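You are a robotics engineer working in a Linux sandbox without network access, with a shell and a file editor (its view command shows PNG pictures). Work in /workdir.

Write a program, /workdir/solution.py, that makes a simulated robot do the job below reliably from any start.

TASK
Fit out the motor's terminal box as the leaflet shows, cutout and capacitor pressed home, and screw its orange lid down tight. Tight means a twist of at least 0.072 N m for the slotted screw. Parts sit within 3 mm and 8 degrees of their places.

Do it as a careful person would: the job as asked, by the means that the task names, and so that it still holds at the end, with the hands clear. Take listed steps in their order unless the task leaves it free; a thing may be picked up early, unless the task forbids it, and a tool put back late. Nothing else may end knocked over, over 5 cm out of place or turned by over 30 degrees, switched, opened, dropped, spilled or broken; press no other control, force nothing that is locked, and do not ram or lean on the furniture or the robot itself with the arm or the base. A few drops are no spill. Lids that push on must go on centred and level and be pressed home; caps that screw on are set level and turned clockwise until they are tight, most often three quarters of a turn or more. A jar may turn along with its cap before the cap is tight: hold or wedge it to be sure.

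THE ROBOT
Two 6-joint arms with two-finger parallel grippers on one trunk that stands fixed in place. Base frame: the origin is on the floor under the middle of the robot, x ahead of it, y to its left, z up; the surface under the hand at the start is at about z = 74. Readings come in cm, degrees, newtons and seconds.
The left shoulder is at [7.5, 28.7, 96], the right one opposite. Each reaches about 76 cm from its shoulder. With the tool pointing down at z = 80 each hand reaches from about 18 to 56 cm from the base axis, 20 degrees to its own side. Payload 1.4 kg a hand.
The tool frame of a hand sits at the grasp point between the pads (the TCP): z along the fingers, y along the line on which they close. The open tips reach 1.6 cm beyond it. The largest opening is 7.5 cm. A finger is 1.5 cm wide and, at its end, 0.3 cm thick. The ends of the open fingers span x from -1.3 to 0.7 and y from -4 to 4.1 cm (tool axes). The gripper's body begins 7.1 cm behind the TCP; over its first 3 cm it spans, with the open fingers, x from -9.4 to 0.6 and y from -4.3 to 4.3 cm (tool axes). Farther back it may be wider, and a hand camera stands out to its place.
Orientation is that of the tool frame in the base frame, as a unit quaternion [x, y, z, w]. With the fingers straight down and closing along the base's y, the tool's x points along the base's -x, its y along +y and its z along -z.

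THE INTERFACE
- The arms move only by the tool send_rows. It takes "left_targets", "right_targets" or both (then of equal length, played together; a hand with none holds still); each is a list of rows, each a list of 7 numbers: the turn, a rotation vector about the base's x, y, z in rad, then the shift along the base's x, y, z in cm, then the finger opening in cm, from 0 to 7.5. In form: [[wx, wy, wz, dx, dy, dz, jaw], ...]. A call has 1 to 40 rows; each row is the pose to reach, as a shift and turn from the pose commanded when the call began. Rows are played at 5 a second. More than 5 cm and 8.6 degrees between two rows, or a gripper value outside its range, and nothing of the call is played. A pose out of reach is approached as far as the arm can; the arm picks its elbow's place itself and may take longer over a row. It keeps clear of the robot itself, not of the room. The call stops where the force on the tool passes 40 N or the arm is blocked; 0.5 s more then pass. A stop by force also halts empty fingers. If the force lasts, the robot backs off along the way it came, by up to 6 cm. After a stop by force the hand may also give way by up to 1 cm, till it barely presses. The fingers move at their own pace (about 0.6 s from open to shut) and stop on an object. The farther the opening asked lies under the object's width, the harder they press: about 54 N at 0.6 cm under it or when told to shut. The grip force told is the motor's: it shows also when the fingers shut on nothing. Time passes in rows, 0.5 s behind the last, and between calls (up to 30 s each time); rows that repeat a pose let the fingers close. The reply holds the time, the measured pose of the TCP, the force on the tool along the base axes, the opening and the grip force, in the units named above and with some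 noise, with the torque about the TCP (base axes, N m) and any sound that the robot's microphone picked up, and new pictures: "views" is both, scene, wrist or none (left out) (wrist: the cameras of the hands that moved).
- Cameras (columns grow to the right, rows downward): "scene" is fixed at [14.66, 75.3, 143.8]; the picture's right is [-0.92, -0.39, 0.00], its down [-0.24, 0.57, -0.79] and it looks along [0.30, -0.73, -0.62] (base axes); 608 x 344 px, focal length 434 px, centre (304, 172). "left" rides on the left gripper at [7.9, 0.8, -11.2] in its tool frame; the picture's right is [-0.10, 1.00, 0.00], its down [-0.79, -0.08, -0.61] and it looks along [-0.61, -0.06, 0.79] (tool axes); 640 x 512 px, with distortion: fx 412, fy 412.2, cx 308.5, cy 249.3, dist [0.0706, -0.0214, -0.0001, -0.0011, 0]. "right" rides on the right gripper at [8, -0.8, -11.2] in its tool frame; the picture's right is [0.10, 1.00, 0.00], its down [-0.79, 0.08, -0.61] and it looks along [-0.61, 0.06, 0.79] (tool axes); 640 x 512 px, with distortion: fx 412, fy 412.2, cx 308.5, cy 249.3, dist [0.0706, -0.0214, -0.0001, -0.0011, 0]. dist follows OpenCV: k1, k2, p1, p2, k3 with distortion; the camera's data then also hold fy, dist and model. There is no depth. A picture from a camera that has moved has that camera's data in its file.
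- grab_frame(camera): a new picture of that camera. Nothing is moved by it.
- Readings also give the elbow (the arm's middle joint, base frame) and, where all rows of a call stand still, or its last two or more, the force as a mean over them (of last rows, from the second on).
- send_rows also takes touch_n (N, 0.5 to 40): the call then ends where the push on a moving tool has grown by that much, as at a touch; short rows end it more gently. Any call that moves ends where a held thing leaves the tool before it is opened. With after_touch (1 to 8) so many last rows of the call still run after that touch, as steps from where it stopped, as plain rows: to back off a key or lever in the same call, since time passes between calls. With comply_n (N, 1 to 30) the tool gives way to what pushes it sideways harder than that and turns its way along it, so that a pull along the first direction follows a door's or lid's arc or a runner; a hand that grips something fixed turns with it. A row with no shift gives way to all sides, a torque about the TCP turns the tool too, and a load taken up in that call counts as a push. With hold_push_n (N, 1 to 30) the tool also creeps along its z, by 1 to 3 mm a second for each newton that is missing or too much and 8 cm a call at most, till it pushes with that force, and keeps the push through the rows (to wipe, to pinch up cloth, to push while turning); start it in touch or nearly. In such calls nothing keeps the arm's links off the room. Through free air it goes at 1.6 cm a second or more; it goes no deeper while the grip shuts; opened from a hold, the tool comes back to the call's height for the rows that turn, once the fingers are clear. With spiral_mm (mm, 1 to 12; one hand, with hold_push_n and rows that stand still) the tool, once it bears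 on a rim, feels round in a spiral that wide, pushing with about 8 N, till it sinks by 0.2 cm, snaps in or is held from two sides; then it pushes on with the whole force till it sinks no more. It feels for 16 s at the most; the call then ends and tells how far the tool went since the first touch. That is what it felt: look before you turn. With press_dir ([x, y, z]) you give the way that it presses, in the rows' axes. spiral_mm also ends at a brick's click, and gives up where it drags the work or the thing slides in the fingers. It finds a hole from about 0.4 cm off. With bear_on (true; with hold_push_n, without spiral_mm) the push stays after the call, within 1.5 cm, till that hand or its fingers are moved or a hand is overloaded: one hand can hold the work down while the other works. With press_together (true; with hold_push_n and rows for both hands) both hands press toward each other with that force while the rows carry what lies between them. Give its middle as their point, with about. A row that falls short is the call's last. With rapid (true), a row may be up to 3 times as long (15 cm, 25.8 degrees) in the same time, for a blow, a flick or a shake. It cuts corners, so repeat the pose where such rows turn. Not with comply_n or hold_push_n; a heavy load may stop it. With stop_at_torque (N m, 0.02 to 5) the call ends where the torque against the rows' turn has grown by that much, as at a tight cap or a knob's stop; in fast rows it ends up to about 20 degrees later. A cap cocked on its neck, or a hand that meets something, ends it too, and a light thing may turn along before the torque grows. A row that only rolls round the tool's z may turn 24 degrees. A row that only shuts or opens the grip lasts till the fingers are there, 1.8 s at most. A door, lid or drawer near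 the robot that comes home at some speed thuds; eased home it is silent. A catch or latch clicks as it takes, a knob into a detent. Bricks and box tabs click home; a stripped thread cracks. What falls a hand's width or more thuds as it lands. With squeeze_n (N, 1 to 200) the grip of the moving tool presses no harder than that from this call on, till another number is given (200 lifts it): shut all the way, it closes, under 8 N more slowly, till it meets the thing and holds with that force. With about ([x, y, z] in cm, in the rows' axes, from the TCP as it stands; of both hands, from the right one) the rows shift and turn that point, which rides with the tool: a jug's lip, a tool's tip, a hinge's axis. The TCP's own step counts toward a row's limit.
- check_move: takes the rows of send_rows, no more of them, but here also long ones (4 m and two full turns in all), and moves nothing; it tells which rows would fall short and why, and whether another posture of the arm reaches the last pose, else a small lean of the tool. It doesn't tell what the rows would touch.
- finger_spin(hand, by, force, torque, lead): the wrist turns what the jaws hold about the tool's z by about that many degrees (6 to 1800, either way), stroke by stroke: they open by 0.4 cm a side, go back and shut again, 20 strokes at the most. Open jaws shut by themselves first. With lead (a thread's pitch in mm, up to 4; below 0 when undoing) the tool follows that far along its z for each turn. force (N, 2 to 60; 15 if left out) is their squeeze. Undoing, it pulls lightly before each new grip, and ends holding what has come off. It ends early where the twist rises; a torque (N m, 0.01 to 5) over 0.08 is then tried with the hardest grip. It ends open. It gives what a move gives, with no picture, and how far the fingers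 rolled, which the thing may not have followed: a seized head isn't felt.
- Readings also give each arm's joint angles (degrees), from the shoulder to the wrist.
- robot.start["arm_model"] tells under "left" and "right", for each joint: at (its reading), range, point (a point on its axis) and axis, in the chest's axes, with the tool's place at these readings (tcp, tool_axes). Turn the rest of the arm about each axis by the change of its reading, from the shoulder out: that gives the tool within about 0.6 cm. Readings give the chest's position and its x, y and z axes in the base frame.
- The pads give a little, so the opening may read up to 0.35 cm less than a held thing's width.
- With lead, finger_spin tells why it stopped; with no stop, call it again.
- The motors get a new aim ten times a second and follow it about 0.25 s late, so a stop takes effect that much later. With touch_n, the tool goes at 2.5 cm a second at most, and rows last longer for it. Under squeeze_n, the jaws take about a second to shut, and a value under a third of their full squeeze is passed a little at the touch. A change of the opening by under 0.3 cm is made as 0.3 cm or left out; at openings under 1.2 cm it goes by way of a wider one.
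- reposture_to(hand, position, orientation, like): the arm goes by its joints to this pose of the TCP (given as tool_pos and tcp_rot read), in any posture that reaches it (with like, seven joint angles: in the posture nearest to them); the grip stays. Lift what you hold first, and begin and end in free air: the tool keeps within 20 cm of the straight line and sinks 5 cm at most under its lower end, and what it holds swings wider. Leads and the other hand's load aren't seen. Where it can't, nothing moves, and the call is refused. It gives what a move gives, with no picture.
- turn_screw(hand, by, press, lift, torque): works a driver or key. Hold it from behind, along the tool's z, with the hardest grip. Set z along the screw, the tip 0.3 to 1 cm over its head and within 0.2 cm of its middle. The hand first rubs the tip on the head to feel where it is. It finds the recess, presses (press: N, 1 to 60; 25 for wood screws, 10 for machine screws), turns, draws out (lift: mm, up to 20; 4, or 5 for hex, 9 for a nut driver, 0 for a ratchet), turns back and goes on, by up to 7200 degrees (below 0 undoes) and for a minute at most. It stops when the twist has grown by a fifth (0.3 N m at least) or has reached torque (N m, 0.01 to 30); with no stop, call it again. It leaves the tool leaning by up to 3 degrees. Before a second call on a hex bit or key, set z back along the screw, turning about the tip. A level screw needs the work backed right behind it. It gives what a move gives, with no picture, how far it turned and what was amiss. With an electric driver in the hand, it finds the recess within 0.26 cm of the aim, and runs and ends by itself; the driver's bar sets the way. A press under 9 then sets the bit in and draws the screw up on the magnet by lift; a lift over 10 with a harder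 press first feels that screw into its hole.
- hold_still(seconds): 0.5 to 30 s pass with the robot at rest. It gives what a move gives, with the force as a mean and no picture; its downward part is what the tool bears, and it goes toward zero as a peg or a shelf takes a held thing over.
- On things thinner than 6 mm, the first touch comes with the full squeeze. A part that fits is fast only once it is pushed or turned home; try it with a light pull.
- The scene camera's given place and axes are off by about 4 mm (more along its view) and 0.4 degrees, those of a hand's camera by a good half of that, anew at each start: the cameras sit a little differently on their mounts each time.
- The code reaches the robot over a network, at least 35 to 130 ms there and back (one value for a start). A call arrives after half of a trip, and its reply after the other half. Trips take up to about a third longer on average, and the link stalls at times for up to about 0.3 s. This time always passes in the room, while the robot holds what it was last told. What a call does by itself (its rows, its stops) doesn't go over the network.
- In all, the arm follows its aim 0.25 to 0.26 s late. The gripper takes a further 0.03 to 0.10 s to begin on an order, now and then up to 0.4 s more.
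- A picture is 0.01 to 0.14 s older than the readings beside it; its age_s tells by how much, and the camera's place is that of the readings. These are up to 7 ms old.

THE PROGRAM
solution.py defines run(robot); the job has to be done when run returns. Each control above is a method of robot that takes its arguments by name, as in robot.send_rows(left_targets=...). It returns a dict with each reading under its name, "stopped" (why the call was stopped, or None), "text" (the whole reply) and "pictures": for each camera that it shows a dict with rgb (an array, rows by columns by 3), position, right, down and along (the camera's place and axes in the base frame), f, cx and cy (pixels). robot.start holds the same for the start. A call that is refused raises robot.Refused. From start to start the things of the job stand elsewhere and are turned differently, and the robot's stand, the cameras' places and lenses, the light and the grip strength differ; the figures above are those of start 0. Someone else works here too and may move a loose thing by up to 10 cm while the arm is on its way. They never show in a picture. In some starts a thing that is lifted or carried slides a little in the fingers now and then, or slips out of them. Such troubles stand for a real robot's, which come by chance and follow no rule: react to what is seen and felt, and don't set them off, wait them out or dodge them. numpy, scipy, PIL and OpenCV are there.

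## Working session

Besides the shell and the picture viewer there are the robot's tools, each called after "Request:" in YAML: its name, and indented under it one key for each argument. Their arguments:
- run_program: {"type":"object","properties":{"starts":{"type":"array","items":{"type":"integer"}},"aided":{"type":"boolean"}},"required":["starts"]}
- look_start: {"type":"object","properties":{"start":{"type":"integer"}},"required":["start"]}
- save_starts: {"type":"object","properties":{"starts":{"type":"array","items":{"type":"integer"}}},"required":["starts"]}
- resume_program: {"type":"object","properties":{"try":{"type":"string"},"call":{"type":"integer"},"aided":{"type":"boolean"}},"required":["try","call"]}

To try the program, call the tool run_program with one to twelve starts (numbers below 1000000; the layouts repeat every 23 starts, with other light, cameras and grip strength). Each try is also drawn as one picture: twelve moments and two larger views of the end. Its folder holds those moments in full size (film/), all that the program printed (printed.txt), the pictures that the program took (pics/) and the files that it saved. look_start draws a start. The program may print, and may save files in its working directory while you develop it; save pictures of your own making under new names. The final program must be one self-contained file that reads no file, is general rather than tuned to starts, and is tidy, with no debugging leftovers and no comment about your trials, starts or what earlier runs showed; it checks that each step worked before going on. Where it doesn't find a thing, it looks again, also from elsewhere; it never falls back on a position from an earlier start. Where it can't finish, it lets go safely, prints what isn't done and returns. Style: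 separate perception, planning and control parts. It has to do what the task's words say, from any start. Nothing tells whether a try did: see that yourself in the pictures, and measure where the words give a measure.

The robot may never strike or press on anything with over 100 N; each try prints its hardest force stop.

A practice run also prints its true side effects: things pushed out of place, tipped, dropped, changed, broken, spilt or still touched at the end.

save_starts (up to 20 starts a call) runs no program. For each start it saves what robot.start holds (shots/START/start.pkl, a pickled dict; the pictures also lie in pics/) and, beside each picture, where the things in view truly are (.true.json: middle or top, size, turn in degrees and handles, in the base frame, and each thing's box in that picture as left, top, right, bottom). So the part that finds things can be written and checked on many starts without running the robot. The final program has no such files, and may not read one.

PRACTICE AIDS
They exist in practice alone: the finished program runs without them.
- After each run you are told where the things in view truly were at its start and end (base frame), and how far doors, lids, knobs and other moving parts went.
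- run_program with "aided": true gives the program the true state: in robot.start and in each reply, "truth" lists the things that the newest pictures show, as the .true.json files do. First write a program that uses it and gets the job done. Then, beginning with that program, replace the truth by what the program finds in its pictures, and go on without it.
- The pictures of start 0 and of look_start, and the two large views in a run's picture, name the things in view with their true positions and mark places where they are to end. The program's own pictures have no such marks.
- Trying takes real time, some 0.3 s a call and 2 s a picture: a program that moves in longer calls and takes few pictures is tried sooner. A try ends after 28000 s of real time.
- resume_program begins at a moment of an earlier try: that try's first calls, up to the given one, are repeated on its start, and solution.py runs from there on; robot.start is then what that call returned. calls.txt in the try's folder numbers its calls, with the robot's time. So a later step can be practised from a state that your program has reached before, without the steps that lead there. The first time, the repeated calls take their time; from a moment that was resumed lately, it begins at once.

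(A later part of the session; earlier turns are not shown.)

```bash
cd /workdir; ls; ls src dev tools; wc -l src/*.py; ls runs | tail -5; ls runs/051_start6 runs/051_start6/pics | head -100
```

```text
dev
pics
runs
shots
solution.py
src
start0
tmp
tools
dev:
__pycache__
akin.py
bias.py
boxba.py
boxobs.py
caldbg.py
edge.py
errfit.py
errfit2.py
ex.py
exp1.py
exp10.py
exp11.py
exp12.py
exp13.py
exp14.py
exp15.py
exp16.py
exp17.py
exp18.py
exp19.py
exp2.py
exp20.py
exp21.py
exp3.py
exp4.py
exp5.py
exp6.py
exp7.py
exp8.py
exp9.py
findtest.py
fingerfit.py
fitbox.py
fric.py
harness.py
kin.py
lib.py
measure.py
mounts.py
partba.py
plantest.py
run1.py
s6.py
sag.py
sag2.py
sag3.py
sv.py
tracer.py
vis0.py

src:
10_geometry.py
20_shapes.py
25_parts.py
30_vision.py
35_finding.py
37_bench.py
40_planning.py
50_control.py
60_job.py
70_fitting.py
80_steps.py

tools:
__pycache__
plot.py
sheet.py
snaps.py
sub.py
   191 src/10_geometry.py
   186 src/20_shapes.py
    85 src/25_parts.py
   225 src/30_vision.py
   119 src/35_finding.py
   285 src/37_bench.py
   468 src/40_planning.py
   148 src/50_control.py
   229 src/60_job.py
   282 src/70_fitting.py
    94 src/80_steps.py
  2312 total
047_start6
048_start6
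049_start6
050_start6
051_start6
runs/051_start6:
441_pre.jpg
448_held.jpg
453_grommet.jpg
455_grommet.jpg
457_grommet.jpg
459_grommet.jpg
472_pre.jpg
479_held.jpg
492_pre.jpg
498_held.jpg
517_pre.jpg
525_held.jpg
calls.txt
film
film.png
pics
printed.txt
solution.py
step4.ck

runs/051_start6/pics:
484_right.json
484_right.png
487_right.json
487_right.png
490_right.json
490_right.png
498_right.json
498_right.png
503_right.json
503_right.png
505_right.json
505_right.png
507_right.json
507_right.png
510_right.json
510_right.png
519_right.json
519_right.png
521_right.json
521_right.png
523_right.json
523_right.png
530_right.json
530_right.png
538_right.json
538_right.png
541_right.json
541_right.png
544_right.json
544_right.png
550_right.json
550_right.png
554_right.json
554_right.png
559_right.json
559_right.png
567_right.json
567_right.png
570_right.json
570_right.png
579_right.json
579_right.png
582_right.json
582_right.png
591_right.json
591_right.png
597_right.json
597_right.png
600_right.json
600_right.png
603_right.json
603_right.png
```

```bash
cd /workdir; cat src/10_geometry.py src/20_shapes.py src/25_parts.py
```

```text
import collections
import contextlib
import copy
import functools

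import cv2
import numpy as np
from scipy import ndimage
from scipy.optimize import least_squares, linear_sum_assignment
from scipy.spatial import ConvexHull
from scipy.spatial.transform import Rotation

# ======================================================================================
# Geometry. Lengths are in cm; poses are 4 x 4 matrices.
# ======================================================================================

HANDS = ("left", "right")
DOWN = np.diag([-1.0, 1.0, -1.0])
X, Y, Z = np.eye(3)
TABLE_Z = 74.0


def axis_turn(axis, angle):
    """Rotation matrices about a coordinate axis, for an angle or an array of them (rad)."""
    angle = np.asarray(angle, float)
    out = np.zeros(angle.shape + (3, 3))
    i, j = (axis + 1) % 3, (axis + 2) % 3
    out[..., axis, axis] = 1
    out[..., i, i] = out[..., j, j] = np.cos(angle)
    out[..., j, i] = np.sin(angle)
    out[..., i, j] = -np.sin(angle)
    return out


def rx(degrees):
    return axis_turn(0, np.radians(degrees))


def ry(degrees):
    return axis_turn(1, np.radians(degrees))


def rz(degrees):
    return axis_turn(2, np.radians(degrees))


def exp_rot(vector):
    return cv2.Rodrigues(np.asarray(vector, float))[0]


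def log_rot(matrix):
    return Rotation.from_matrix(matrix).as_rotvec()


def frame(rot=np.eye(3), pos=(0, 0, 0)):
    rot, pos = np.asarray(rot, float), np.asarray(pos, float)
    out = np.zeros(np.broadcast_shapes(rot.shape[:-2], pos.shape[:-1]) + (4, 4))
    out[..., :3, :3] = rot
    out[..., :3, 3] = pos
    out[..., 3, 3] = 1
    return out


def shift(x=0.0, y=0.0, z=0.0):
    return frame(pos=(x, y, z))


def inverse(pose):
    rot = np.swapaxes(pose[..., :3, :3], -1, -2)
    return frame(rot, -(rot @ pose[..., :3, 3:])[..., 0])


def apply(pose, points):
    return np.asarray(points, float) @ np.swapaxes(pose[..., :3, :3], -1, -2) + pose[..., None, :3, 3]


def twist(pose):
    """A pose as six numbers: its rotation vector, then its position."""
    return np.r_[log_rot(pose[:3, :3]), pose[:3, 3]]


def from_twist(values):
    return frame(exp_rot(values[:3]), values[3:6])


def angle_between(pose_a, pose_b):
    cosine = (np.sum(pose_a[..., :3, :3] * pose_b[..., :3, :3], axis=(-1, -2)) - 1) / 2
    return np.degrees(np.arccos(np.clip(cosine, -1, 1)))


def heading(vector):
    return np.degrees(np.arctan2(vector[1], vector[0]))


def wrap(degrees, period=360.0):
    return (degrees + period / 2) % period - period / 2


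def unit(vector):
    return vector / (np.linalg.norm(vector, axis=-1, keepdims=True) + 1e-12)


def first(items):
    return items[0]


def nearest_rotation(matrix):
    u, _, vt = np.linalg.svd(matrix)
    return u @ vt


# ======================================================================================
# Kinematics of an arm. Joints: base turn, shoulder, elbow, wrist pitch, wrist yaw, roll.
# ======================================================================================

ARM_BASE = {"left": np.array([6.0, 30.0, 96.0]), "right": np.array([6.0, -30.0, 96.0])}
SHOULDER_OUT, UPPER_ARM, WRIST_LINK = 2.0, 26.4, 7.41
FOREARM = np.array([-6.0, 0.0, 24.5])
WRIST_TO_TCP = np.array([4.4, 0.0, 16.62])
JOINT_LOW = np.radians([-145.0, -80.0, 20.0, -88.0, -88.0, -118.0])
JOINT_HIGH = np.radians([145.0, 118.0, 175.0, 88.0, 88.0, 118.0])
JOINT_STIFFNESS = np.array([80.0, 80.0, 80.0, 10.0, 10.0, 10.0])
LINK_WEIGHTS, UNSEEN_GIVE = (14.0, 10.0, 8.5, 8.0), 0.065


class Arm:
    """An arm's model: the readings' own, or one corrected by a shift of the base and offsets of the joints."""

    def __init__(self, name, base_shift=np.zeros(3), offsets=np.zeros(6)):
        self.name, self.base, self.offsets = name, ARM_BASE[name] + base_shift, offsets

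    def chain(self, q):
        """The tool's pose, the joints' axes and a point on each, for one or many postures."""
        q = np.asarray(q, float)
        base = axis_turn(2, q[..., 0])
        shoulder = self.base + base[..., :, 0] * SHOULDER_OUT
        elbow = shoulder + (base @ axis_turn(1, q[..., 1]))[..., :, 2] * UPPER_ARM
        pitch_joint = elbow + base @ axis_turn(1, q[..., 1] + q[..., 2]) @ FOREARM
        pitched = base @ axis_turn(1, q[..., 1] + q[..., 2] + q[..., 3] - np.pi)
        wrist = pitch_joint - pitched[..., :, 2] * WRIST_LINK
        yawed = pitched @ axis_turn(0, q[..., 4])
        rot = yawed @ axis_turn(2, q[..., 5]) @ DOWN
        side = base[..., :, 1]
        axes = np.stack([base[..., :, 2], side, side, side, pitched[..., :, 0], yawed[..., :, 2]], -2)
        points = np.stack([self.base + 0 * wrist, shoulder, elbow, pitch_joint, wrist, wrist], -2)
        return frame(rot, wrist + rot @ WRIST_TO_TCP), axes, points

    def forward(self, q):
        return self.chain(q)[0]

    def jacobian(self, q):
        """Rows: the tool's turn (rad), then the TCP's shift (cm), for each joint."""
        tool, axes, points = self.chain(q)
        return np.vstack([axes.T, np.cross(axes, tool[:3, 3] - points).T])

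    def give(self, q, point, newtons):
        """How far the joints give when a point of the tool pushes down with this force."""
        _, axes, points = self.chain(q)
        return -newtons * np.cross(axes, point - points)[..., 2] / 100 / JOINT_STIFFNESS

    def error(self, q):
        """The true joint angles less those read: the offsets, and the links' sag under their own weight."""
        tool, _, points = self.chain(q)
        centres = [*(points[1:4] + points[2:5]) / 2, apply(tool, [(-3.5, 0, -11)])[0]]
        sags = [self.give(q, c, w) * (np.arange(6) < n) for c, w, n in zip(centres, LINK_WEIGHTS, (2, 3, 4, 6))]
        return self.offsets + UNSEEN_GIVE * sum(sags)

    def solve(self, tool):
        """Elbow-up joint angles for one or many tool poses; the elbow is straight where out of reach."""
        rot = tool[..., :3, :3]
        wrist = tool[..., :3, 3] - rot @ WRIST_TO_TCP - self.base
        turn = np.arctan2(wrist[..., 1], wrist[..., 0])
        local = axis_turn(2, -turn) @ rot @ DOWN
        pitch = np.arctan2(local[..., 0, 2], local[..., 2, 2])
        out = np.hypot(wrist[..., 0], wrist[..., 1]) - SHOULDER_OUT + WRIST_LINK * np.sin(pitch)
        up = wrist[..., 2] + WRIST_LINK * np.cos(pitch)
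        fore = np.linalg.norm(FOREARM)
        bend = np.arccos(np.clip((out**2 + up**2 - UPPER_ARM**2 - fore**2) / (2 * UPPER_ARM * fore), -1, 1))
        shoulder = np.arctan2(out, up) - np.arctan2(fore * np.sin(bend), UPPER_ARM + fore * np.cos(bend))
        elbow = bend + np.arctan2(-FOREARM[0], FOREARM[2])
        yaw = -np.arcsin(np.clip(local[..., 1, 2], -1, 1))
        roll = np.arctan2(local[..., 1, 0], local[..., 1, 1])
        return np.stack([turn, shoulder, elbow, pitch + np.pi - shoulder - elbow, yaw, roll], -1)

    def limits(self):
        return JOINT_LOW + np.maximum(self.offsets, 0), JOINT_HIGH + np.minimum(self.offsets, 0)

    def room(self, q):
        """Degrees left to the nearest joint limit; negative where the posture is impossible."""
        low, high = self.limits()
        return np.degrees(np.minimum(q - low, high - q).min(-1))


# ======================================================================================
# Shapes of the things, as unions of convex solids with some sharp inner edges.
# ======================================================================================


def cuboid(x0, x1, y0, y1, z0, z1):
    return np.array([(x, y, z) for x in (x0, x1) for y in (y0, y1) for z in (z0, z1)], float)


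def rod(axis, centre, *sections, sides=24):
    """A body of revolution about a coordinate axis; each section is (place along it, radius)."""
    angle = np.arange(sides) * 2 * np.pi / sides
    rings = [np.c_[np.full(sides, at), r * np.cos(angle), r * np.sin(angle)] for at, r in sections]
    return np.roll(np.vstack(rings), axis, axis=1) + centre


def line(a, b, spacing=0.35):
    """Samples of a straight edge; each row is a point and the edge's direction."""
    a, b = np.array(a, float), np.array(b, float)
    count = max(2, int(np.linalg.norm(b - a) / spacing))
    along = (np.arange(count)[:, None] + 0.5) / count
    return np.c_[a + along * (b - a), np.tile(unit(b - a), (count, 1))]


def outline(corners, spacing=0.35):
    return np.vstack([line(a, b, spacing) for a, b in zip(corners, np.roll(corners, -1, 0))])


def rectangle(x, y, z, half_x, half_y, spacing=0.35):
    signs = np.array([(-1, -1, 0), (1, -1, 0), (1, 1, 0), (-1, 1, 0)])
    return outline(signs * (half_x, half_y, 0) + (x, y, z), spacing)


def cuboid_edges(half_x, half_y, z0, z1, spacing=0.2):
    posts = [line((i * half_x, j * half_y, z0), (i * half_x, j * half_y, z1), spacing) for i, j in CORNERS]
    return np.vstack(posts + [rectangle(0, 0, z, half_x, half_y, spacing) for z in (z0, z1)])


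def circle(x, y, z, radius, count=10):
    angle = np.arange(count) * 2 * np.pi / count
    cos, sin = np.cos(angle), np.sin(angle)
    return np.c_[x + radius * cos, y + radius * sin, np.full(count, z), -sin, cos, 0 * cos]


class Shape:
    def __init__(self, solids, edges=(), spacing=0.15):
        self.solids = [np.asarray(s, float) for s in solids]
        self.faces = [np.unique(ConvexHull(s).equations.round(6), axis=0) for s in self.solids]
        self.edges = np.vstack(edges) if len(edges) else np.zeros((0, 6))
        self.points = np.vstack(self.solids)
        self.spacing = spacing

    def hides(self, points, eye, skin=0.03):
        """Which points (own frame) lie inside or behind this shape, seen from the eye."""
        ray = eye - points
        length = np.linalg.norm(ray, axis=1)
        ray = ray / length[:, None]
        hidden = np.zeros(len(points), bool)
        for faces in self.faces:
            slope = ray @ faces[:, :3].T
            reach = -(points @ faces[:, :3].T + faces[:, 3] + skin) / np.where(slope == 0, 1e-12, slope)
            enter = np.where(slope < 0, reach, 0).max(1)
            hidden |= np.maximum(enter, 0) < np.minimum(np.where(slope >= 0, reach, np.inf).min(1), length)
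        return hidden


CORNERS = ((-1, -1), (-1, 1), (1, -1), (1, 1))

# The box's frame: origin in the middle of the rim, y along the motor's shaft towards the fan, z up.
BOX_X, BOX_Y, BOX_WALL, BOX_HEIGHT, BOX_FLOOR = 5.2, 6.4, 0.3, 2.5, -2.2
RIM_Z = TABLE_Z + 14.6
HOLES = np.array([(4.3 * i, 5.5 * j, 0.0) for i, j in CORNERS])
NOTCH_HALF, NOTCH_DEPTH = 0.75, 1.6
SOCKET = np.array([-3.0, -2.7, -1.5])
PEGS = np.array([-3.0, 2.2, BOX_FLOOR])
CLIPS = np.array([0.8, 0.0, -1.9])


def box_shape():
    a, b, wall, low = BOX_X, BOX_Y, BOX_WALL, -BOX_HEIGHT
    solids = [
        cuboid(-a, a, -b, b, low, BOX_FLOOR),
        cuboid(-a, wall - a, -b, b, low, 0),
        cuboid(a - wall, a, -b, b, low, 0),
        cuboid(-a, a, b - wall, b, low, 0),
        cuboid(-a, -NOTCH_HALF, -b, wall - b, low, 0),
        cuboid(NOTCH_HALF, a, -b, wall - b, low, 0),
        cuboid(-a, a, -b, wall - b, low, -NOTCH_DEPTH),
    ]
    edges = [line((-a, b, 0), (a, b, 0)), line((-3.8, b - wall, 0), (3.8, b - wall, 0))]
    edges += [rectangle(*SOCKET, 0.9, 1.1, 0.15)]
    edges += [outline(np.array([(-a, -3.5, -2), (-a, 3.5, -2), (-a, 3.5, -1), (-a, -3.5, -1)]), 0.4)]
    for s in (-1, 1):
        edges += [line((s * a, -b, 0), (s * a, b, 0)), line((s * (a - wall), -5, 0), (s * (a - wall), 5, 0))]
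        edges += [line((s * 1.2, -b, 0), (s * a, -b, 0)), line((s * 1.2, wall - b, 0), (s * 3.8, wall - b, 0))]
        edges += [circle(SOCKET[0], SOCKET[1] + s * 0.5, SOCKET[2], 0.18, 10)]
        for side in (1.0, 1.8):
            edges += [line((CLIPS[0] - 1, s * side, CLIPS[2]), (CLIPS[0] + 1, s * side, CLIPS[2]))]
    for x, y, _ in HOLES:
        edges += [circle(x, y, -0.03, 0.6, 14), circle(x, y, -0.03, 0.25)]
    return Shape(solids, edges, 0.4)


MOTOR_FOOT = cuboid(-6.5, 6.5, -5.5, 5.5, -14.6, -13.8)


def motor_shape():
    barrel = rod(1, (0, 0, -8.3), (-9.6, 3.6), (-7, 5.7), (7, 5.7), (10, 5.0), sides=16)
    shaft = rod(1, (0, 0, -8.3), (-11.8, 0.8), (-9, 0.8), sides=8)
    return Shape([barrel, shaft, cuboid(-BOX_X, BOX_X, -BOX_Y, BOX_Y, -4, 0), MOTOR_FOOT])


BOX, MOTOR = box_shape(), motor_shape()
PLATFORM = Shape([cuboid(-8, 17, -42, 42, 85.5, 89.5)])

# A finger in the tool's frame: z, then the x of its two edges and its thickness at that z.
FINGER = np.array([(1.5, -0.52, 0.57, 0.25), (0.1, -1.85, 0.6, 0.49), (-1.3, -3.06, 0.6, 0.75), (-5.0, -5.7, 0.6, 2.3)])
FINGER_ROOT = np.array([FINGER[-1], (-7.1, -9.2, 0.7, 2.7)])
TIP_Z, FULL_OPENING = FINGER[0, 0], 7.5
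CAMERA_MOUNT = {
    "left": frame(exp_rot(np.radians([-28.45, -31.37, 91.75])), (7.96, 0.81, -11.21)),
    "right": frame(exp_rot(np.radians([-30.59, -27.74, 81.07])), (7.96, -0.81, -11.21)),
}


def finger_shape(opening, sections=FINGER):
    def corners(side, z, back, front, thickness):
        return [(x, side * (opening / 2 + y), z) for x in (back, front) for y in (max(0, -0.03 * z), thickness)]

    pairs = list(zip(sections[:-1], sections[1:]))
    return Shape([corners(side, *a) + corners(side, *b) for side in (-1, 1) for a, b in pairs], spacing=0.12)


def brick(half_x, half_y, half_z, radius):
    """A cuboid with rounded edges, and the lines along the middles of these."""
    fan = unit(np.array([step for step in np.ndindex(2, 2, 2) if any(step)], float))
    corner = np.array([half_x, half_y, half_z]) - radius + radius * fan
    x, y, z = corner[-1] + 0.13 * radius
    return np.vstack([corner * signs for signs in cuboid(-1, 1, -1, 1, -1, 1)]), cuboid_edges(x, y, -z, z, 0.13)


def block_shape():
    body, edges = brick(0.81, 1.907, 0.75, 0.03)
    holes = [circle(0, y, 0.75, 0.24, 8) for y in (-0.8, 0.8)]
    return Shape([body], [edges] + holes + [circle(0, y, 0.815, 0.275, 8) for y in (-1.5, 0, 1.5)], 0.12)


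def cutout_shape():
    pins = [rod(2, (0, y, 0), (-1.25, 0.11), (-1.21, 0.145), (-0.65, 0.145), sides=12) for y in (-0.5, 0.5)]
    body, edges = brick(0.775, 0.993, 0.65, 0.07)
    return Shape([body] + pins, [edges], 0.1)


def grommet_shape():
    flanges = [cuboid(-1.05, 1.05, s * 0.2, s * 0.7, -0.94, 0.94) for s in (-1, 1)]
    core = [cuboid(-0.71, 0.71, -0.2, 0.2, -0.64, 0.94), rod(1, (0, 0, 0.15), (-0.8, 0.5), (0.8, 0.5))]
    half = np.array([(1.05, -0.7), (1.05, -0.2), (0.71, -0.2), (0.71, 0.2), (1.05, 0.2), (1.05, 0.7)])
    return Shape(flanges + core, [outline(np.c_[np.vstack([half, -half]), np.full(12, 0.94)], 0.1)], 0.1)


def capacitor_shape():
    body = rod(1, (0, 0, 0), (-2.91, 1.28), (-2.65, 1.53), (2.66, 1.53), (2.91, 1.31), sides=48)
    return Shape([body], [circle(0, 0, -2.92, 1.245, 48)[:, [0, 2, 1, 3, 5, 4]]], 0.12)


LID_PLATE, LID_TOP, LID_LIP, HOOD_X, HOOD_Y = 0.35, 3.0, 0.4, 2.85, 4.45


def lid_shape():
    hood = [cuboid(cut - HOOD_X, HOOD_X - cut, cut - HOOD_Y, HOOD_Y - cut, 0, LID_TOP - 0.09 + cut) for cut in (0, 0.09)]
    solids = [cuboid(-BOX_X, BOX_X, -BOX_Y, BOX_Y, 0, LID_PLATE), np.vstack(hood)]
    return Shape(solids, [circle(x, y, LID_PLATE, 0.29, 12) for x, y, _ in HOLES], 0.3)


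HEAD_RADIUS, HEAD_HEIGHT, SHANK_RADIUS, SHANK_LENGTH = 0.46, 0.33, 0.25, 1.46


def screw_shape():
    head = rod(2, (0, 0, 0), (0, HEAD_RADIUS), (HEAD_HEIGHT - 0.05, HEAD_RADIUS), (HEAD_HEIGHT, HEAD_RADIUS - 0.05))
    shank = rod(2, (0, 0, 0), (-SHANK_LENGTH, 0.19), (0.07 - SHANK_LENGTH, SHANK_RADIUS), (0, SHANK_RADIUS))
    return Shape([head, shank], [], 0.07)


HEAD = Shape(screw_shape().solids[:1], [], 0.06)


# ======================================================================================
# The parts: how they rest, how they are held and where they belong in the box's frame.
# ======================================================================================

FLAT_RESTS = [np.eye(3), ry(90), rx(90), rx(180)]


class Part:
    """A hold is (closing axis, width, points of the part that may lie between the pads); a mark is
    (point, normal, colour); areas bound the part's size in a picture, in square cm."""

    def __init__(self, name, shape, areas, marks, rests, holds, pads, seat, turns=(0, 180), feet=0.0):
        self.name, self.shape, self.areas, self.marks, self.holds, self.pads = name, shape, areas, marks, holds, pads
        self.rests = [frame(r, (0, 0, TABLE_Z + feet - (shape.points @ r[2]).min())) for r in rests]
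        self.seats = [frame(rz(turn), seat) for turn in turns]
        self.low, self.high = shape.points.min(0), shape.points.max(0)
        self.radius = np.linalg.norm(self.high - self.low) / 2

    def resting(self, rest, place, yaw):
        return frame(rz(yaw), (place[0], place[1], 0)) @ self.rests[rest]

    def yaw_range(self, rest):
        """After how many degrees about the vertical the resting part looks the same."""
        return 180 if len(self.seats) > 1 and abs(self.rests[rest][2, 2]) > 0.9 else 360


def face_marks(half, top, others, places):
    """Marks on the six faces of a brick; those along its y have several."""
    marks = [(side * half[1] * Y, side * Y, others) for side in (-1, 1)]
    for normal, colour in ((Z, top), (-Z, others), (X, others), (-X, others)):
        marks += [(normal * half + y * Y, normal, colour) for y in places]
    return marks


def capacitor_marks():
    marks = [(1.5 * ry(turn) @ Z + y * Y, ry(turn) @ Z, "white") for turn in (-60, 0, 60) for y in (-2, 2)]
    for side, colour in ((-1, "black"), (1, "white")):
        marks += [((x, 2.9 * side, z), side * Y, colour) for x in (-0.15, 0.15) for z in (-0.6, -0.3, 0)]
    return marks


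SMALL_PADS = [(-0.15, 0.75), (0.0, 1.05), (0.1, 1.3)]
BLOCK = Part("terminal block", block_shape(), (3, 14), face_marks((0.8, 1.9, 0.75), "brass", "white", (-1.5, 0, 1.5)),
             FLAT_RESTS, [(Y, 3.8, [(0, 0, 0)]), (X, 1.6, [(0, 0, 0)]), (Z, 1.5, [(0, 0, 0)])],
             SMALL_PADS, PEGS + (0, 0, 0.75))
CUTOUT = Part("thermal cutout", cutout_shape(), (1.6, 8), face_marks((0.8, 1.0, 0.65), "white", "black", (-0.4, 0, 0.4)),
              FLAT_RESTS, [(Y, 2.0, [(0, 0, 0.1)]), (X, 1.6, [(0, 0, 0.1)])],
              SMALL_PADS, SOCKET + (0, 0, 0.65))
CAPACITOR = Part("capacitor", capacitor_shape(), (7, 30), capacitor_marks(),
                 [np.eye(3)], [(ry(roll) @ X, 2.9, [(0, 0, 0)]) for roll in (0, -12, 12, -24, 24)],
                 [(-0.25, 0.85), (-0.2, 1.05)], CLIPS + (0, 0.24, 1.48), turns=(0,), feet=-0.08)
GROMMET = Part("grommet", grommet_shape(), (1.6, 8), face_marks((0.71, 0.7, 0.94), "black", "black", (-0.3, 0, 0.3)),
               FLAT_RESTS, [(Y, 1.4, [(0, 0, 0.1)]), (X, 2.1, [(0, 0, 0.1)])],
               SMALL_PADS, (0, BOX_WALL / 2 - BOX_Y, -0.96))
LID = Part("lid", lid_shape(), (35, 260), [],
           [np.eye(3)], [(X, 2 * HOOD_X, [(0, y, 1.9) for y in (0, -1.5, 1.5)])],
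           [(-0.3, 0.5), (0.0, 1.0)], (0, 0, 0), feet=LID_LIP)
SCREW = Part("screw", screw_shape(), (0.25, 2.2), [],
             [ry(81)], [(Y, 2 * HEAD_RADIUS, [(0, 0, HEAD_HEIGHT / 2)])],
             [(-0.1, 1.25), (0.15, 1.25)], (0, 0, 0), turns=range(0, 360, 10))
FITTINGS = (BLOCK, CUTOUT, CAPACITOR, GROMMET)
PARTS = FITTINGS + (LID, SCREW)


class Seating:
    """How a part goes in. By heights above its seat: where a miss is stopped, below which it is surely in, from
    where it is lowered, and down to where the fingers have room. Then the push that it gets while held (N),
    whether it has to snap home, and how exactly it has to be set along the box's y, where nothing guides it."""

    def __init__(self, ledges, inside, above, release=0.0, push=3.0, snaps=False, slack=np.inf):
        self.ledges, self.inside, self.above, self.release = ledges, inside, above, release
        self.push, self.snaps, self.slack = push, snaps, slack


SEATINGS = {
    BLOCK: Seating((1.1,), 0.5, 3.2, push=6),
    CUTOUT: Seating((0.6,), 0.33, 3.1, push=18, snaps=True),
    CAPACITOR: Seating((1.6,), 1.2, 3.0, release=0.8, snaps=True, slack=0.1),
    GROMMET: Seating((1.9, 1.6), 1.25, 3.0, push=9),
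    LID: Seating((LID_LIP,), 0.2, 3.0, slack=0.06),
    SCREW: Seating((SHANK_LENGTH, SHANK_LENGTH - LID_PLATE), 0.95, 3.0, release=0.9, push=0),
}
SCREW_STANDS, SCREW_SEATED, THREAD_PITCH = 0.62, 0.05, 0.08
```

```bash
cd /workdir; cat src/30_vision.py src/35_finding.py
```

```text
# ======================================================================================
# Perception: pictures, and fitting shapes to them.
# ======================================================================================


class View:
    """A picture with the camera's pose in the base frame and a mask of what the own hand hides."""

    def __init__(self, picture):
        self.rgb = np.ascontiguousarray(picture["rgb"])
        self.size = np.array(self.rgb.shape[1::-1])
        self.focal = np.array([picture["f"], picture.get("fy", picture["f"])], float)
        self.centre = np.array([picture["cx"], picture["cy"]], float)
        self.dist = np.array(picture.get("dist", np.zeros(5)), float)
        axes = np.array([picture["right"], picture["down"], picture["along"]], float).T
        self.pose = frame(nearest_rotation(axes), picture["position"])
        self.blind = np.zeros(self.rgb.shape[:2], bool)

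    @property
    @functools.lru_cache(maxsize=3)
    def image(self):
        return cv2.GaussianBlur(self.rgb.astype(np.float32), (0, 0), 0.7)

    def lens(self, local):
        """Pixels of points given in the camera's frame."""
        xy = np.clip(local[..., :2] / np.maximum(local[..., 2:], 0.5), -1.6, 1.6)
        x, y = xy[..., 0], xy[..., 1]
        k1, k2, p1, p2, k3 = self.dist
        r2 = x * x + y * y
        radial = 1 + r2 * (k1 + r2 * (k2 + r2 * k3))
        bent = [x * radial + 2 * p1 * x * y + p2 * (r2 + 2 * x * x), y * radial + p1 * (r2 + 2 * y * y) + 2 * p2 * x * y]
        return np.stack(bent, -1) * self.focal + self.centre

    def project(self, points, pose=np.eye(4)):
        return self.lens(apply(inverse(self.pose) @ pose, points))

    def rays(self, pixels):
        pixels = np.asarray(pixels, float).reshape(-1, 2)
        local = np.c_[(pixels - self.centre) / self.focal, np.ones(len(pixels))]
        for _ in range(5):
            local[:, :2] += (pixels - self.lens(local)) / self.focal
        return unit(local @ self.pose[:3, :3].T)

    def on_level(self, pixels, z):
        rays = self.rays(pixels)
        return self.pose[:3, 3] + rays * (z - self.pose[2, 3]) / np.minimum(rays[:, 2:], -1e-3)

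    def inside(self, pixels, border=3):
        return np.all((pixels > border) & (pixels < self.size - 1 - border), axis=-1)

    def lookup(self, mask, pixels):
        at = np.clip(np.round(pixels).astype(int), 0, self.size - 1)
        return mask[at[..., 1], at[..., 0]]

    def sees(self, pixels, border=3):
        return self.inside(pixels, border) & ~self.lookup(self.blind, pixels)

    def paint(self, shape, pose, grow=0):
        """The mask that a shape covers."""
        mask = np.zeros(self.rgb.shape[:2], np.uint8)
        for solid in shape.solids:
            fill_hull(mask, self.project(solid, pose))
        return grown(mask, grow)


def fill_hull(mask, pixels):
    hull = cv2.convexHull(pixels.astype(np.float32))
    cv2.fillConvexPoly(mask, np.round(hull * 16).astype(np.int32), 1, shift=4)


def grown(mask, pixels):
    """A mask widened by so many pixels, or narrowed if the number is negative."""
    if pixels == 0:
        return mask > 0
    disc = cv2.getStructuringElement(cv2.MORPH_ELLIPSE, (2 * abs(pixels) + 1,) * 2)
    return (cv2.dilate if pixels > 0 else cv2.erode)(mask.astype(np.uint8), disc) > 0


def sample(image, pixels):
    at = np.asarray(pixels, np.float32)
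    return cv2.remap(image, at[..., 0], at[..., 1], cv2.INTER_LINEAR, borderMode=cv2.BORDER_REPLICATE)


def silhouette(view, shape, pose):
    """Samples of the shape's outer contour, directed so that their normals point outwards."""
    hulls, samples = [], []
    for solid in shape.solids:
        flat = view.project(solid, pose)
        order = cv2.convexHull(flat.astype(np.float32), returnPoints=False).ravel()
        hulls.append(flat[order])
        loop = solid[np.r_[order, order[0]]]
        steps = np.diff(loop, axis=0)
        ends = np.r_[0, np.cumsum(np.linalg.norm(steps, axis=1))]
        at = np.arange(shape.spacing / 2, ends[-1], shape.spacing)
        side = np.searchsorted(ends, at) - 1
        along = unit(steps[side])
        samples.append(np.c_[loop[side] + along * (at - ends[side])[:, None], along])
    samples = np.vstack(samples)
    pixels, normals = pixels_and_normals(view, samples, pose)
    probe = pixels + 1.5 * normals
    free = np.ones(len(samples), bool)
    for hull in hulls:
        steps = np.roll(hull, -1, 0) - hull
        offset = probe[:, None] - hull
        free &= (steps[:, 0] * offset[..., 1] - steps[:, 1] * offset[..., 0]).min(1) < 0
    return samples[free]


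def pixels_and_normals(view, samples, pose):
    pixels = view.project(samples[:, :3], pose)
    along = unit(view.project(samples[:, :3] + 0.01 * samples[:, 3:], pose) - pixels)
    return pixels, along[:, ::-1] * (1, -1)


def find_edges(image, pixels, normals, reach):
    """Offset and strength of the best edge on each normal: any in a colour image, a falling one in a map."""
    steps = np.arange(-reach - 1.5, reach + 1.51, 0.5)
    across = pixels[:, None] + steps[None, :, None] * normals[:, None]
    along = (normals[:, ::-1] * (1, -1))[:, None]
    values = sum(sample(image, across + k * along) for k in (-1, 0, 1)) / 3
    change = values[:, :-2] - values[:, 2:]
    slope = np.linalg.norm(change, axis=2) if image.ndim == 3 else 255 * change
    steps = steps[1:-1]
    peak = (slope[:, 1:-1] >= slope[:, :-2]) & (slope[:, 1:-1] > slope[:, 2:])
    merit = np.where(peak, np.sqrt(np.clip(slope[:, 1:-1], 0, 60)) * np.exp(-((steps[1:-1] / reach) ** 2)), 0)
    best, row = merit.argmax(1) + 1, np.arange(len(pixels))
    before, at, after = slope[row, best - 1], slope[row, best], slope[row, best + 1]
    fine = np.clip(0.5 * (before - after) / np.minimum(before - 2 * at + after, -1e-6), -1, 1)
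    return steps[best] + 0.5 * fine, np.where(merit.max(1) > 0, at, 0)


class Fit:
    """A shape's pose, with what the picture told about it (an information matrix in the shape's axes)."""

    def __init__(self, pose, information=np.zeros((6, 6)), share=0.0, count=0):
        self.pose, self.information, self.share, self.count = pose, information, share, count


def belief(turn, place):
    """An information matrix from uncertainties about three axes (degrees) and along them (cm)."""
    return np.diag(1 / np.r_[np.radians(np.broadcast_to(turn, 3)), np.broadcast_to(place, 3)] ** 2)


def visible_edges(view, shape, pose, inner, screens):
    """The samples of a shape's edges that no other shape hides, and which of them are on its contour."""
    samples = silhouette(view, shape, pose)
    contour = len(samples)
    if inner and len(shape.edges):
        eye = (inverse(pose) @ view.pose)[:3, 3]
        samples = np.vstack([samples, shape.edges[~shape.hides(shape.edges[:, :3], eye)]])
    visible = np.ones(len(samples), bool)
    for screen, where in screens:
        into = inverse(where)
        visible &= ~screen.hides(apply(into @ pose, samples[:, :3]), (into @ view.pose)[:3, 3], -0.1)
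    return samples[visible], np.flatnonzero(visible) < contour


def fit_shape(view, shape, pose, prior, reaches, region=None, covered=None, anchor=None, screens=()):
    """Moves a shape till its edges lie on the picture's, or its contour on that of a region map. As light
    spills over a contour, this may lie a fraction of a pixel too far in or out all round."""
    anchor = pose if anchor is None else anchor
    image = view.image if region is None else region
    result = Fit(pose)
    for reach in reaches:
        samples, contour = visible_edges(view, shape, pose, region is None, screens)
        pixels, normals = pixels_and_normals(view, samples, pose)
        usable = view.sees(pixels)
        if covered is not None:
            usable &= ~view.lookup(covered, pixels)
        if usable.sum() < 8:
            return Fit(pose)
        points, contour, pixels, normals = samples[usable, :3], contour[usable], pixels[usable], normals[usable]
        offset, strength = find_edges(image, pixels, normals, reach)
        found, scale = pixels + offset[:, None] * normals, max(0.5, reach / 4)
        for _ in range(4):
            now = view.project(points, pose)
            miss = np.sum((found - now) * normals, 1)
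            nudged = [view.project(points, pose @ from_twist(step)) for step in 1e-3 * np.eye(6)]
            slope = np.stack([np.sum((n - now) * normals, 1) for n in nudged], 1) * 1e3
            weight = (strength > 5) * np.minimum(strength / 15, 1) / (1 + (miss / scale) ** 2) / (2 * scale) ** 2
            spill = weight * contour / np.sqrt(weight @ contour + 1 / 0.25**2)
            information = slope.T @ (slope * weight[:, None]) - np.outer(spill @ slope, spill @ slope)
            pull = slope.T @ (weight * miss - spill * (spill @ miss)) - prior @ twist(inverse(anchor) @ pose)
            pose = pose @ from_twist(np.linalg.solve(information + prior, pull))
        good = (strength > 5) & (np.abs(miss) < 2 * scale)
        result = Fit(pose, information, good.mean(), int(good.sum()))
    return result


def redness(view):
    """A soft map of the box's red and the lid's orange."""
    red, green, blue = np.moveaxis(view.image, 2, 0)
    return np.clip(((red - (green + blue) / 2) / (red + 15) - 0.33) / 0.12, 0, 1)


def moved_in_picture(view, pose, pixels):
    """A pose moved across the line of sight by so many pixels."""
    here = view.project(pose[None, :3, 3])
    before, after = view.rays(np.vstack([here, here + pixels]))
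    return frame(pose[:3, :3], pose[:3, 3] + (after - before) * np.linalg.norm(pose[:3, 3] - view.pose[:3, 3]))


@functools.lru_cache(maxsize=2)
def edge_maps(view):
    """For eight directions of the normal, how clear an edge there is near each pixel of a half-sized picture."""
    small = cv2.resize(view.image, None, fx=0.5, fy=0.5, interpolation=cv2.INTER_AREA)
    across, down = (cv2.Sobel(small, -1, *order) / 4 for order in ((1, 0), (0, 1)))
    slopes = np.array([np.linalg.norm(across * np.cos(a) + down * np.sin(a), axis=2) for a in np.arange(8) * np.pi / 8])
    clear = np.sqrt(np.clip(slopes - np.roll(slopes, 4, 0) - 3, 0, 60)).astype(np.float32)
    clear[:, grown(view.blind, 2)[::2, ::2]] = 1.5
    return np.array([cv2.GaussianBlur(layer, (0, 0), 1.0) for layer in clear])


def best_shift(view, shape, pose, reach, screens=()):
    """The pose moved by up to reach cm across the line of sight to where the shape's edges match best."""
    pad = int(reach * view.focal[0] / np.linalg.norm(pose[:3, 3] - view.pose[:3, 3]) / 2) + 1
    maps = np.pad(edge_maps(view), ((0, 0), (pad, pad), (pad, pad)), constant_values=1.5)
    pixels, normals = pixels_and_normals(view, visible_edges(view, shape, pose, True, screens)[0], pose)
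    layers = np.round(np.arctan2(normals[:, 1], normals[:, 0]) * 8 / np.pi).astype(int) % 8
    score, inside = np.zeros((2 * pad + 1,) * 2), view.inside(pixels)
    for (column, row), layer in zip((pixels[inside] / 2 + 0.25).astype(int), layers[inside]):
        score += maps[layer, row : row + 2 * pad + 1, column : column + 2 * pad + 1]
    return moved_in_picture(view, pose, 2 * (np.array(cv2.minMaxLoc(score)[3]) - pad))


# ======================================================================================
# Perception: calibrating the arms, and finding the box and the parts.
# ======================================================================================

BODY_ROW = 368
ARM_SPREAD = np.r_[np.radians([0.6, 0.6, 0.6, 3.0, 3.0, 3.0]), 0.3, 0.3, 0.2]


def find_mount(views):
    """Where the camera truly sits on its hand, from the outline of the open fingers in several pictures."""
    view = copy.copy(views[0])
    view.pose, view.blind = CAMERA_MOUNT[view.hand], np.zeros_like(view.blind)
    view.blind[330:] = True
    brightest = np.sort([v.image.mean(2) for v in views], axis=0)[-2:].mean(0)
    darkness = (-np.log(brightest + 12) / 4).astype(np.float32)
    fit = fit_shape(view, finger_shape(FULL_OPENING), np.eye(4), belief(0.15, 0.3), (16, 12, 8, 5, 3, 2, 2), darkness)
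    return inverse(fit.pose) @ view.pose if fit.share > 0.6 else view.pose


def locate_box(view, guess):
    rough = fit_shape(view, BOX, guess, belief(3, 2), (16, 10, 6, 4), redness(view))
    return fit_shape(view, BOX, rough.pose, belief(3, 2), (4, 3, 2, 2))


def socket_whiteness(view, box):
    """How much less red the picture is at the white socket than at the place opposite to it."""
    places = SOCKET + [(x, y, 0) for x in (-0.5, 0.5) for y in (-0.6, 0, 0.6)]
    pixels = np.array([view.project(places * (side, side, 1), box) for side in (1, -1)])
    blue = np.where(view.sees(pixels), sample(view.image, pixels)[..., 2], 0).mean(1)
    return (blue[0] - blue[1]) / (blue.sum() + 30)


def search_box(view):
    """The score and the pose of the best match of the box anywhere in a picture, but for a half turn."""
    red, green, blue = np.moveaxis(view.image, 2, 0)
    orange = (green - blue) / np.maximum(red - blue, 1)
    region = redness(view) * np.clip((0.3 - orange) / 0.06, 0, 1) * ~view.blind
    vote = np.where(view.blind, 0, 2 * region - 1).astype(np.float32)
    count, labels, stats, centres = cv2.connectedComponentsWithStats(grown(grown(region > 0.5, 3), -3).astype(np.uint8))
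    best = (0.0, None)
    for label in range(1, count):
        place = view.on_level(centres[label], RIM_Z - 1)[0] + Z
        scale = view.focal[0] / np.linalg.norm(place - view.pose[:3, 3])
        if 25 < stats[label, cv2.CC_STAT_AREA] / scale**2 < 400 and place[0] > 10 and np.hypot(*place[:2]) < 85:
            doubt = 2 * max(np.median(orange[labels == label]) - 0.15, 0)
            for yaw in range(0, 180, 10):
                score, pose = cover_score(view, BOX, frame(rz(yaw), place), vote, int(5 * scale))
                best = max(best, (score - doubt, pose), key=first)
    return best


def sight_box(view):
    """The box's fit in a picture that shows most of it; else None."""
    score, pose = search_box(view)
    if score < 0.4:
        return None
    fits = [locate_box(view, pose @ frame(rz(turn))) for turn in (0, 180)]
    fit = max(fits, key=lambda f: f.share + 0.3 * socket_whiteness(view, f.pose))
    return fit if fit.share > 0.6 and fit.count > 130 else None


def calibrate(sightings, box):
    """Both arms' models and the box's pose from sightings: (hand, joints read, box in the tool's frame, fit)."""
    ahead = Arm("left").solve(frame(DOWN, ARM_BASE["left"] + (30, 0, -10)))

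    def corrected(name, values):
        plain = Arm(name)
        cancel = (plain.forward(ahead) - plain.forward(ahead + values[:6]))[:3, 3]
        return Arm(name, cancel + values[6:], values[:6])

    def unpack(values):
        arms = {name: corrected(name, v) for name, v in zip(HANDS, values[:18].reshape(2, 9))}
        return arms, box @ frame(rz(values[18]), (*values[19:], 0))

    floor = np.diag(np.r_[[0.003] * 3, [0.08] * 3] ** 2)
    weights = [np.linalg.cholesky(np.linalg.inv(4 * np.linalg.inv(s[3].information) + floor)).T for s in sightings]
    spread = np.r_[ARM_SPREAD, ARM_SPREAD, 20, 10, 10]

    sagged = [(hand, read + Arm(hand).error(read), relative) for hand, read, relative, _ in sightings]

    def misses(values):
        arms, pose = unpack(values)
        seen = [arms[hand].forward(q + arms[hand].offsets) @ relative for hand, q, relative in sagged]
        return np.array([w @ twist(inverse(s) @ pose) for w, s in zip(weights, seen)])

    values, trust = np.zeros(len(spread)), np.ones((len(sightings), 1))
    for _ in range(4):
        values = least_squares(lambda v: np.r_[(trust * misses(v)).ravel(), v / spread], values, x_scale=spread).x
        miss = np.linalg.norm(misses(values), axis=1)
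        trust = 1 / np.sqrt(1 + (miss[:, None] / 4) ** 4)
    return *unpack(values), miss


def turned_belief(rot, turn, place):
    """A belief given about other axes, for a thing that is turned by rot against these."""
    both = np.kron(np.eye(2), rot)
    return both.T @ belief(turn, place) @ both


def cover_score(view, shape, pose, region, reach):
    """How well the shape, moved by up to reach pixels, fills a region and no more; and the moved pose."""
    flat = view.project(shape.points, pose)
    ring = int(np.clip(np.sqrt(np.ptp(flat, axis=0).prod()) / 8, 2, 8))
    corner = np.floor(flat.min(0)).astype(int) - ring - 1
    size = np.ceil(flat.max(0)).astype(int) + ring + 2 - corner
    if size.max() > 600:
        return -1.0, pose
    mask = np.zeros(size[::-1], np.uint8)
    for solid in shape.solids:
        fill_hull(mask, view.project(solid, pose) - corner)
    template = 2 * mask.astype(np.float32) - grown(mask, ring)
    offset = np.float32([[1, 0, reach - corner[0]], [0, 1, reach - corner[1]]])
    window = cv2.warpAffine(region, offset, tuple(int(s) for s in size + 2 * reach), flags=cv2.INTER_NEAREST)
    _, score, _, at = cv2.minMaxLoc(cv2.matchTemplate(window, template, cv2.TM_CCORR))
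    here = view.project(pose[None, :3, 3])
    before, after = view.on_level(np.vstack([here, here + np.array(at) - reach]), pose[2, 3])
    return score / np.abs(template).sum(), frame(pose[:3, :3], pose[:3, 3] + after - before)
```

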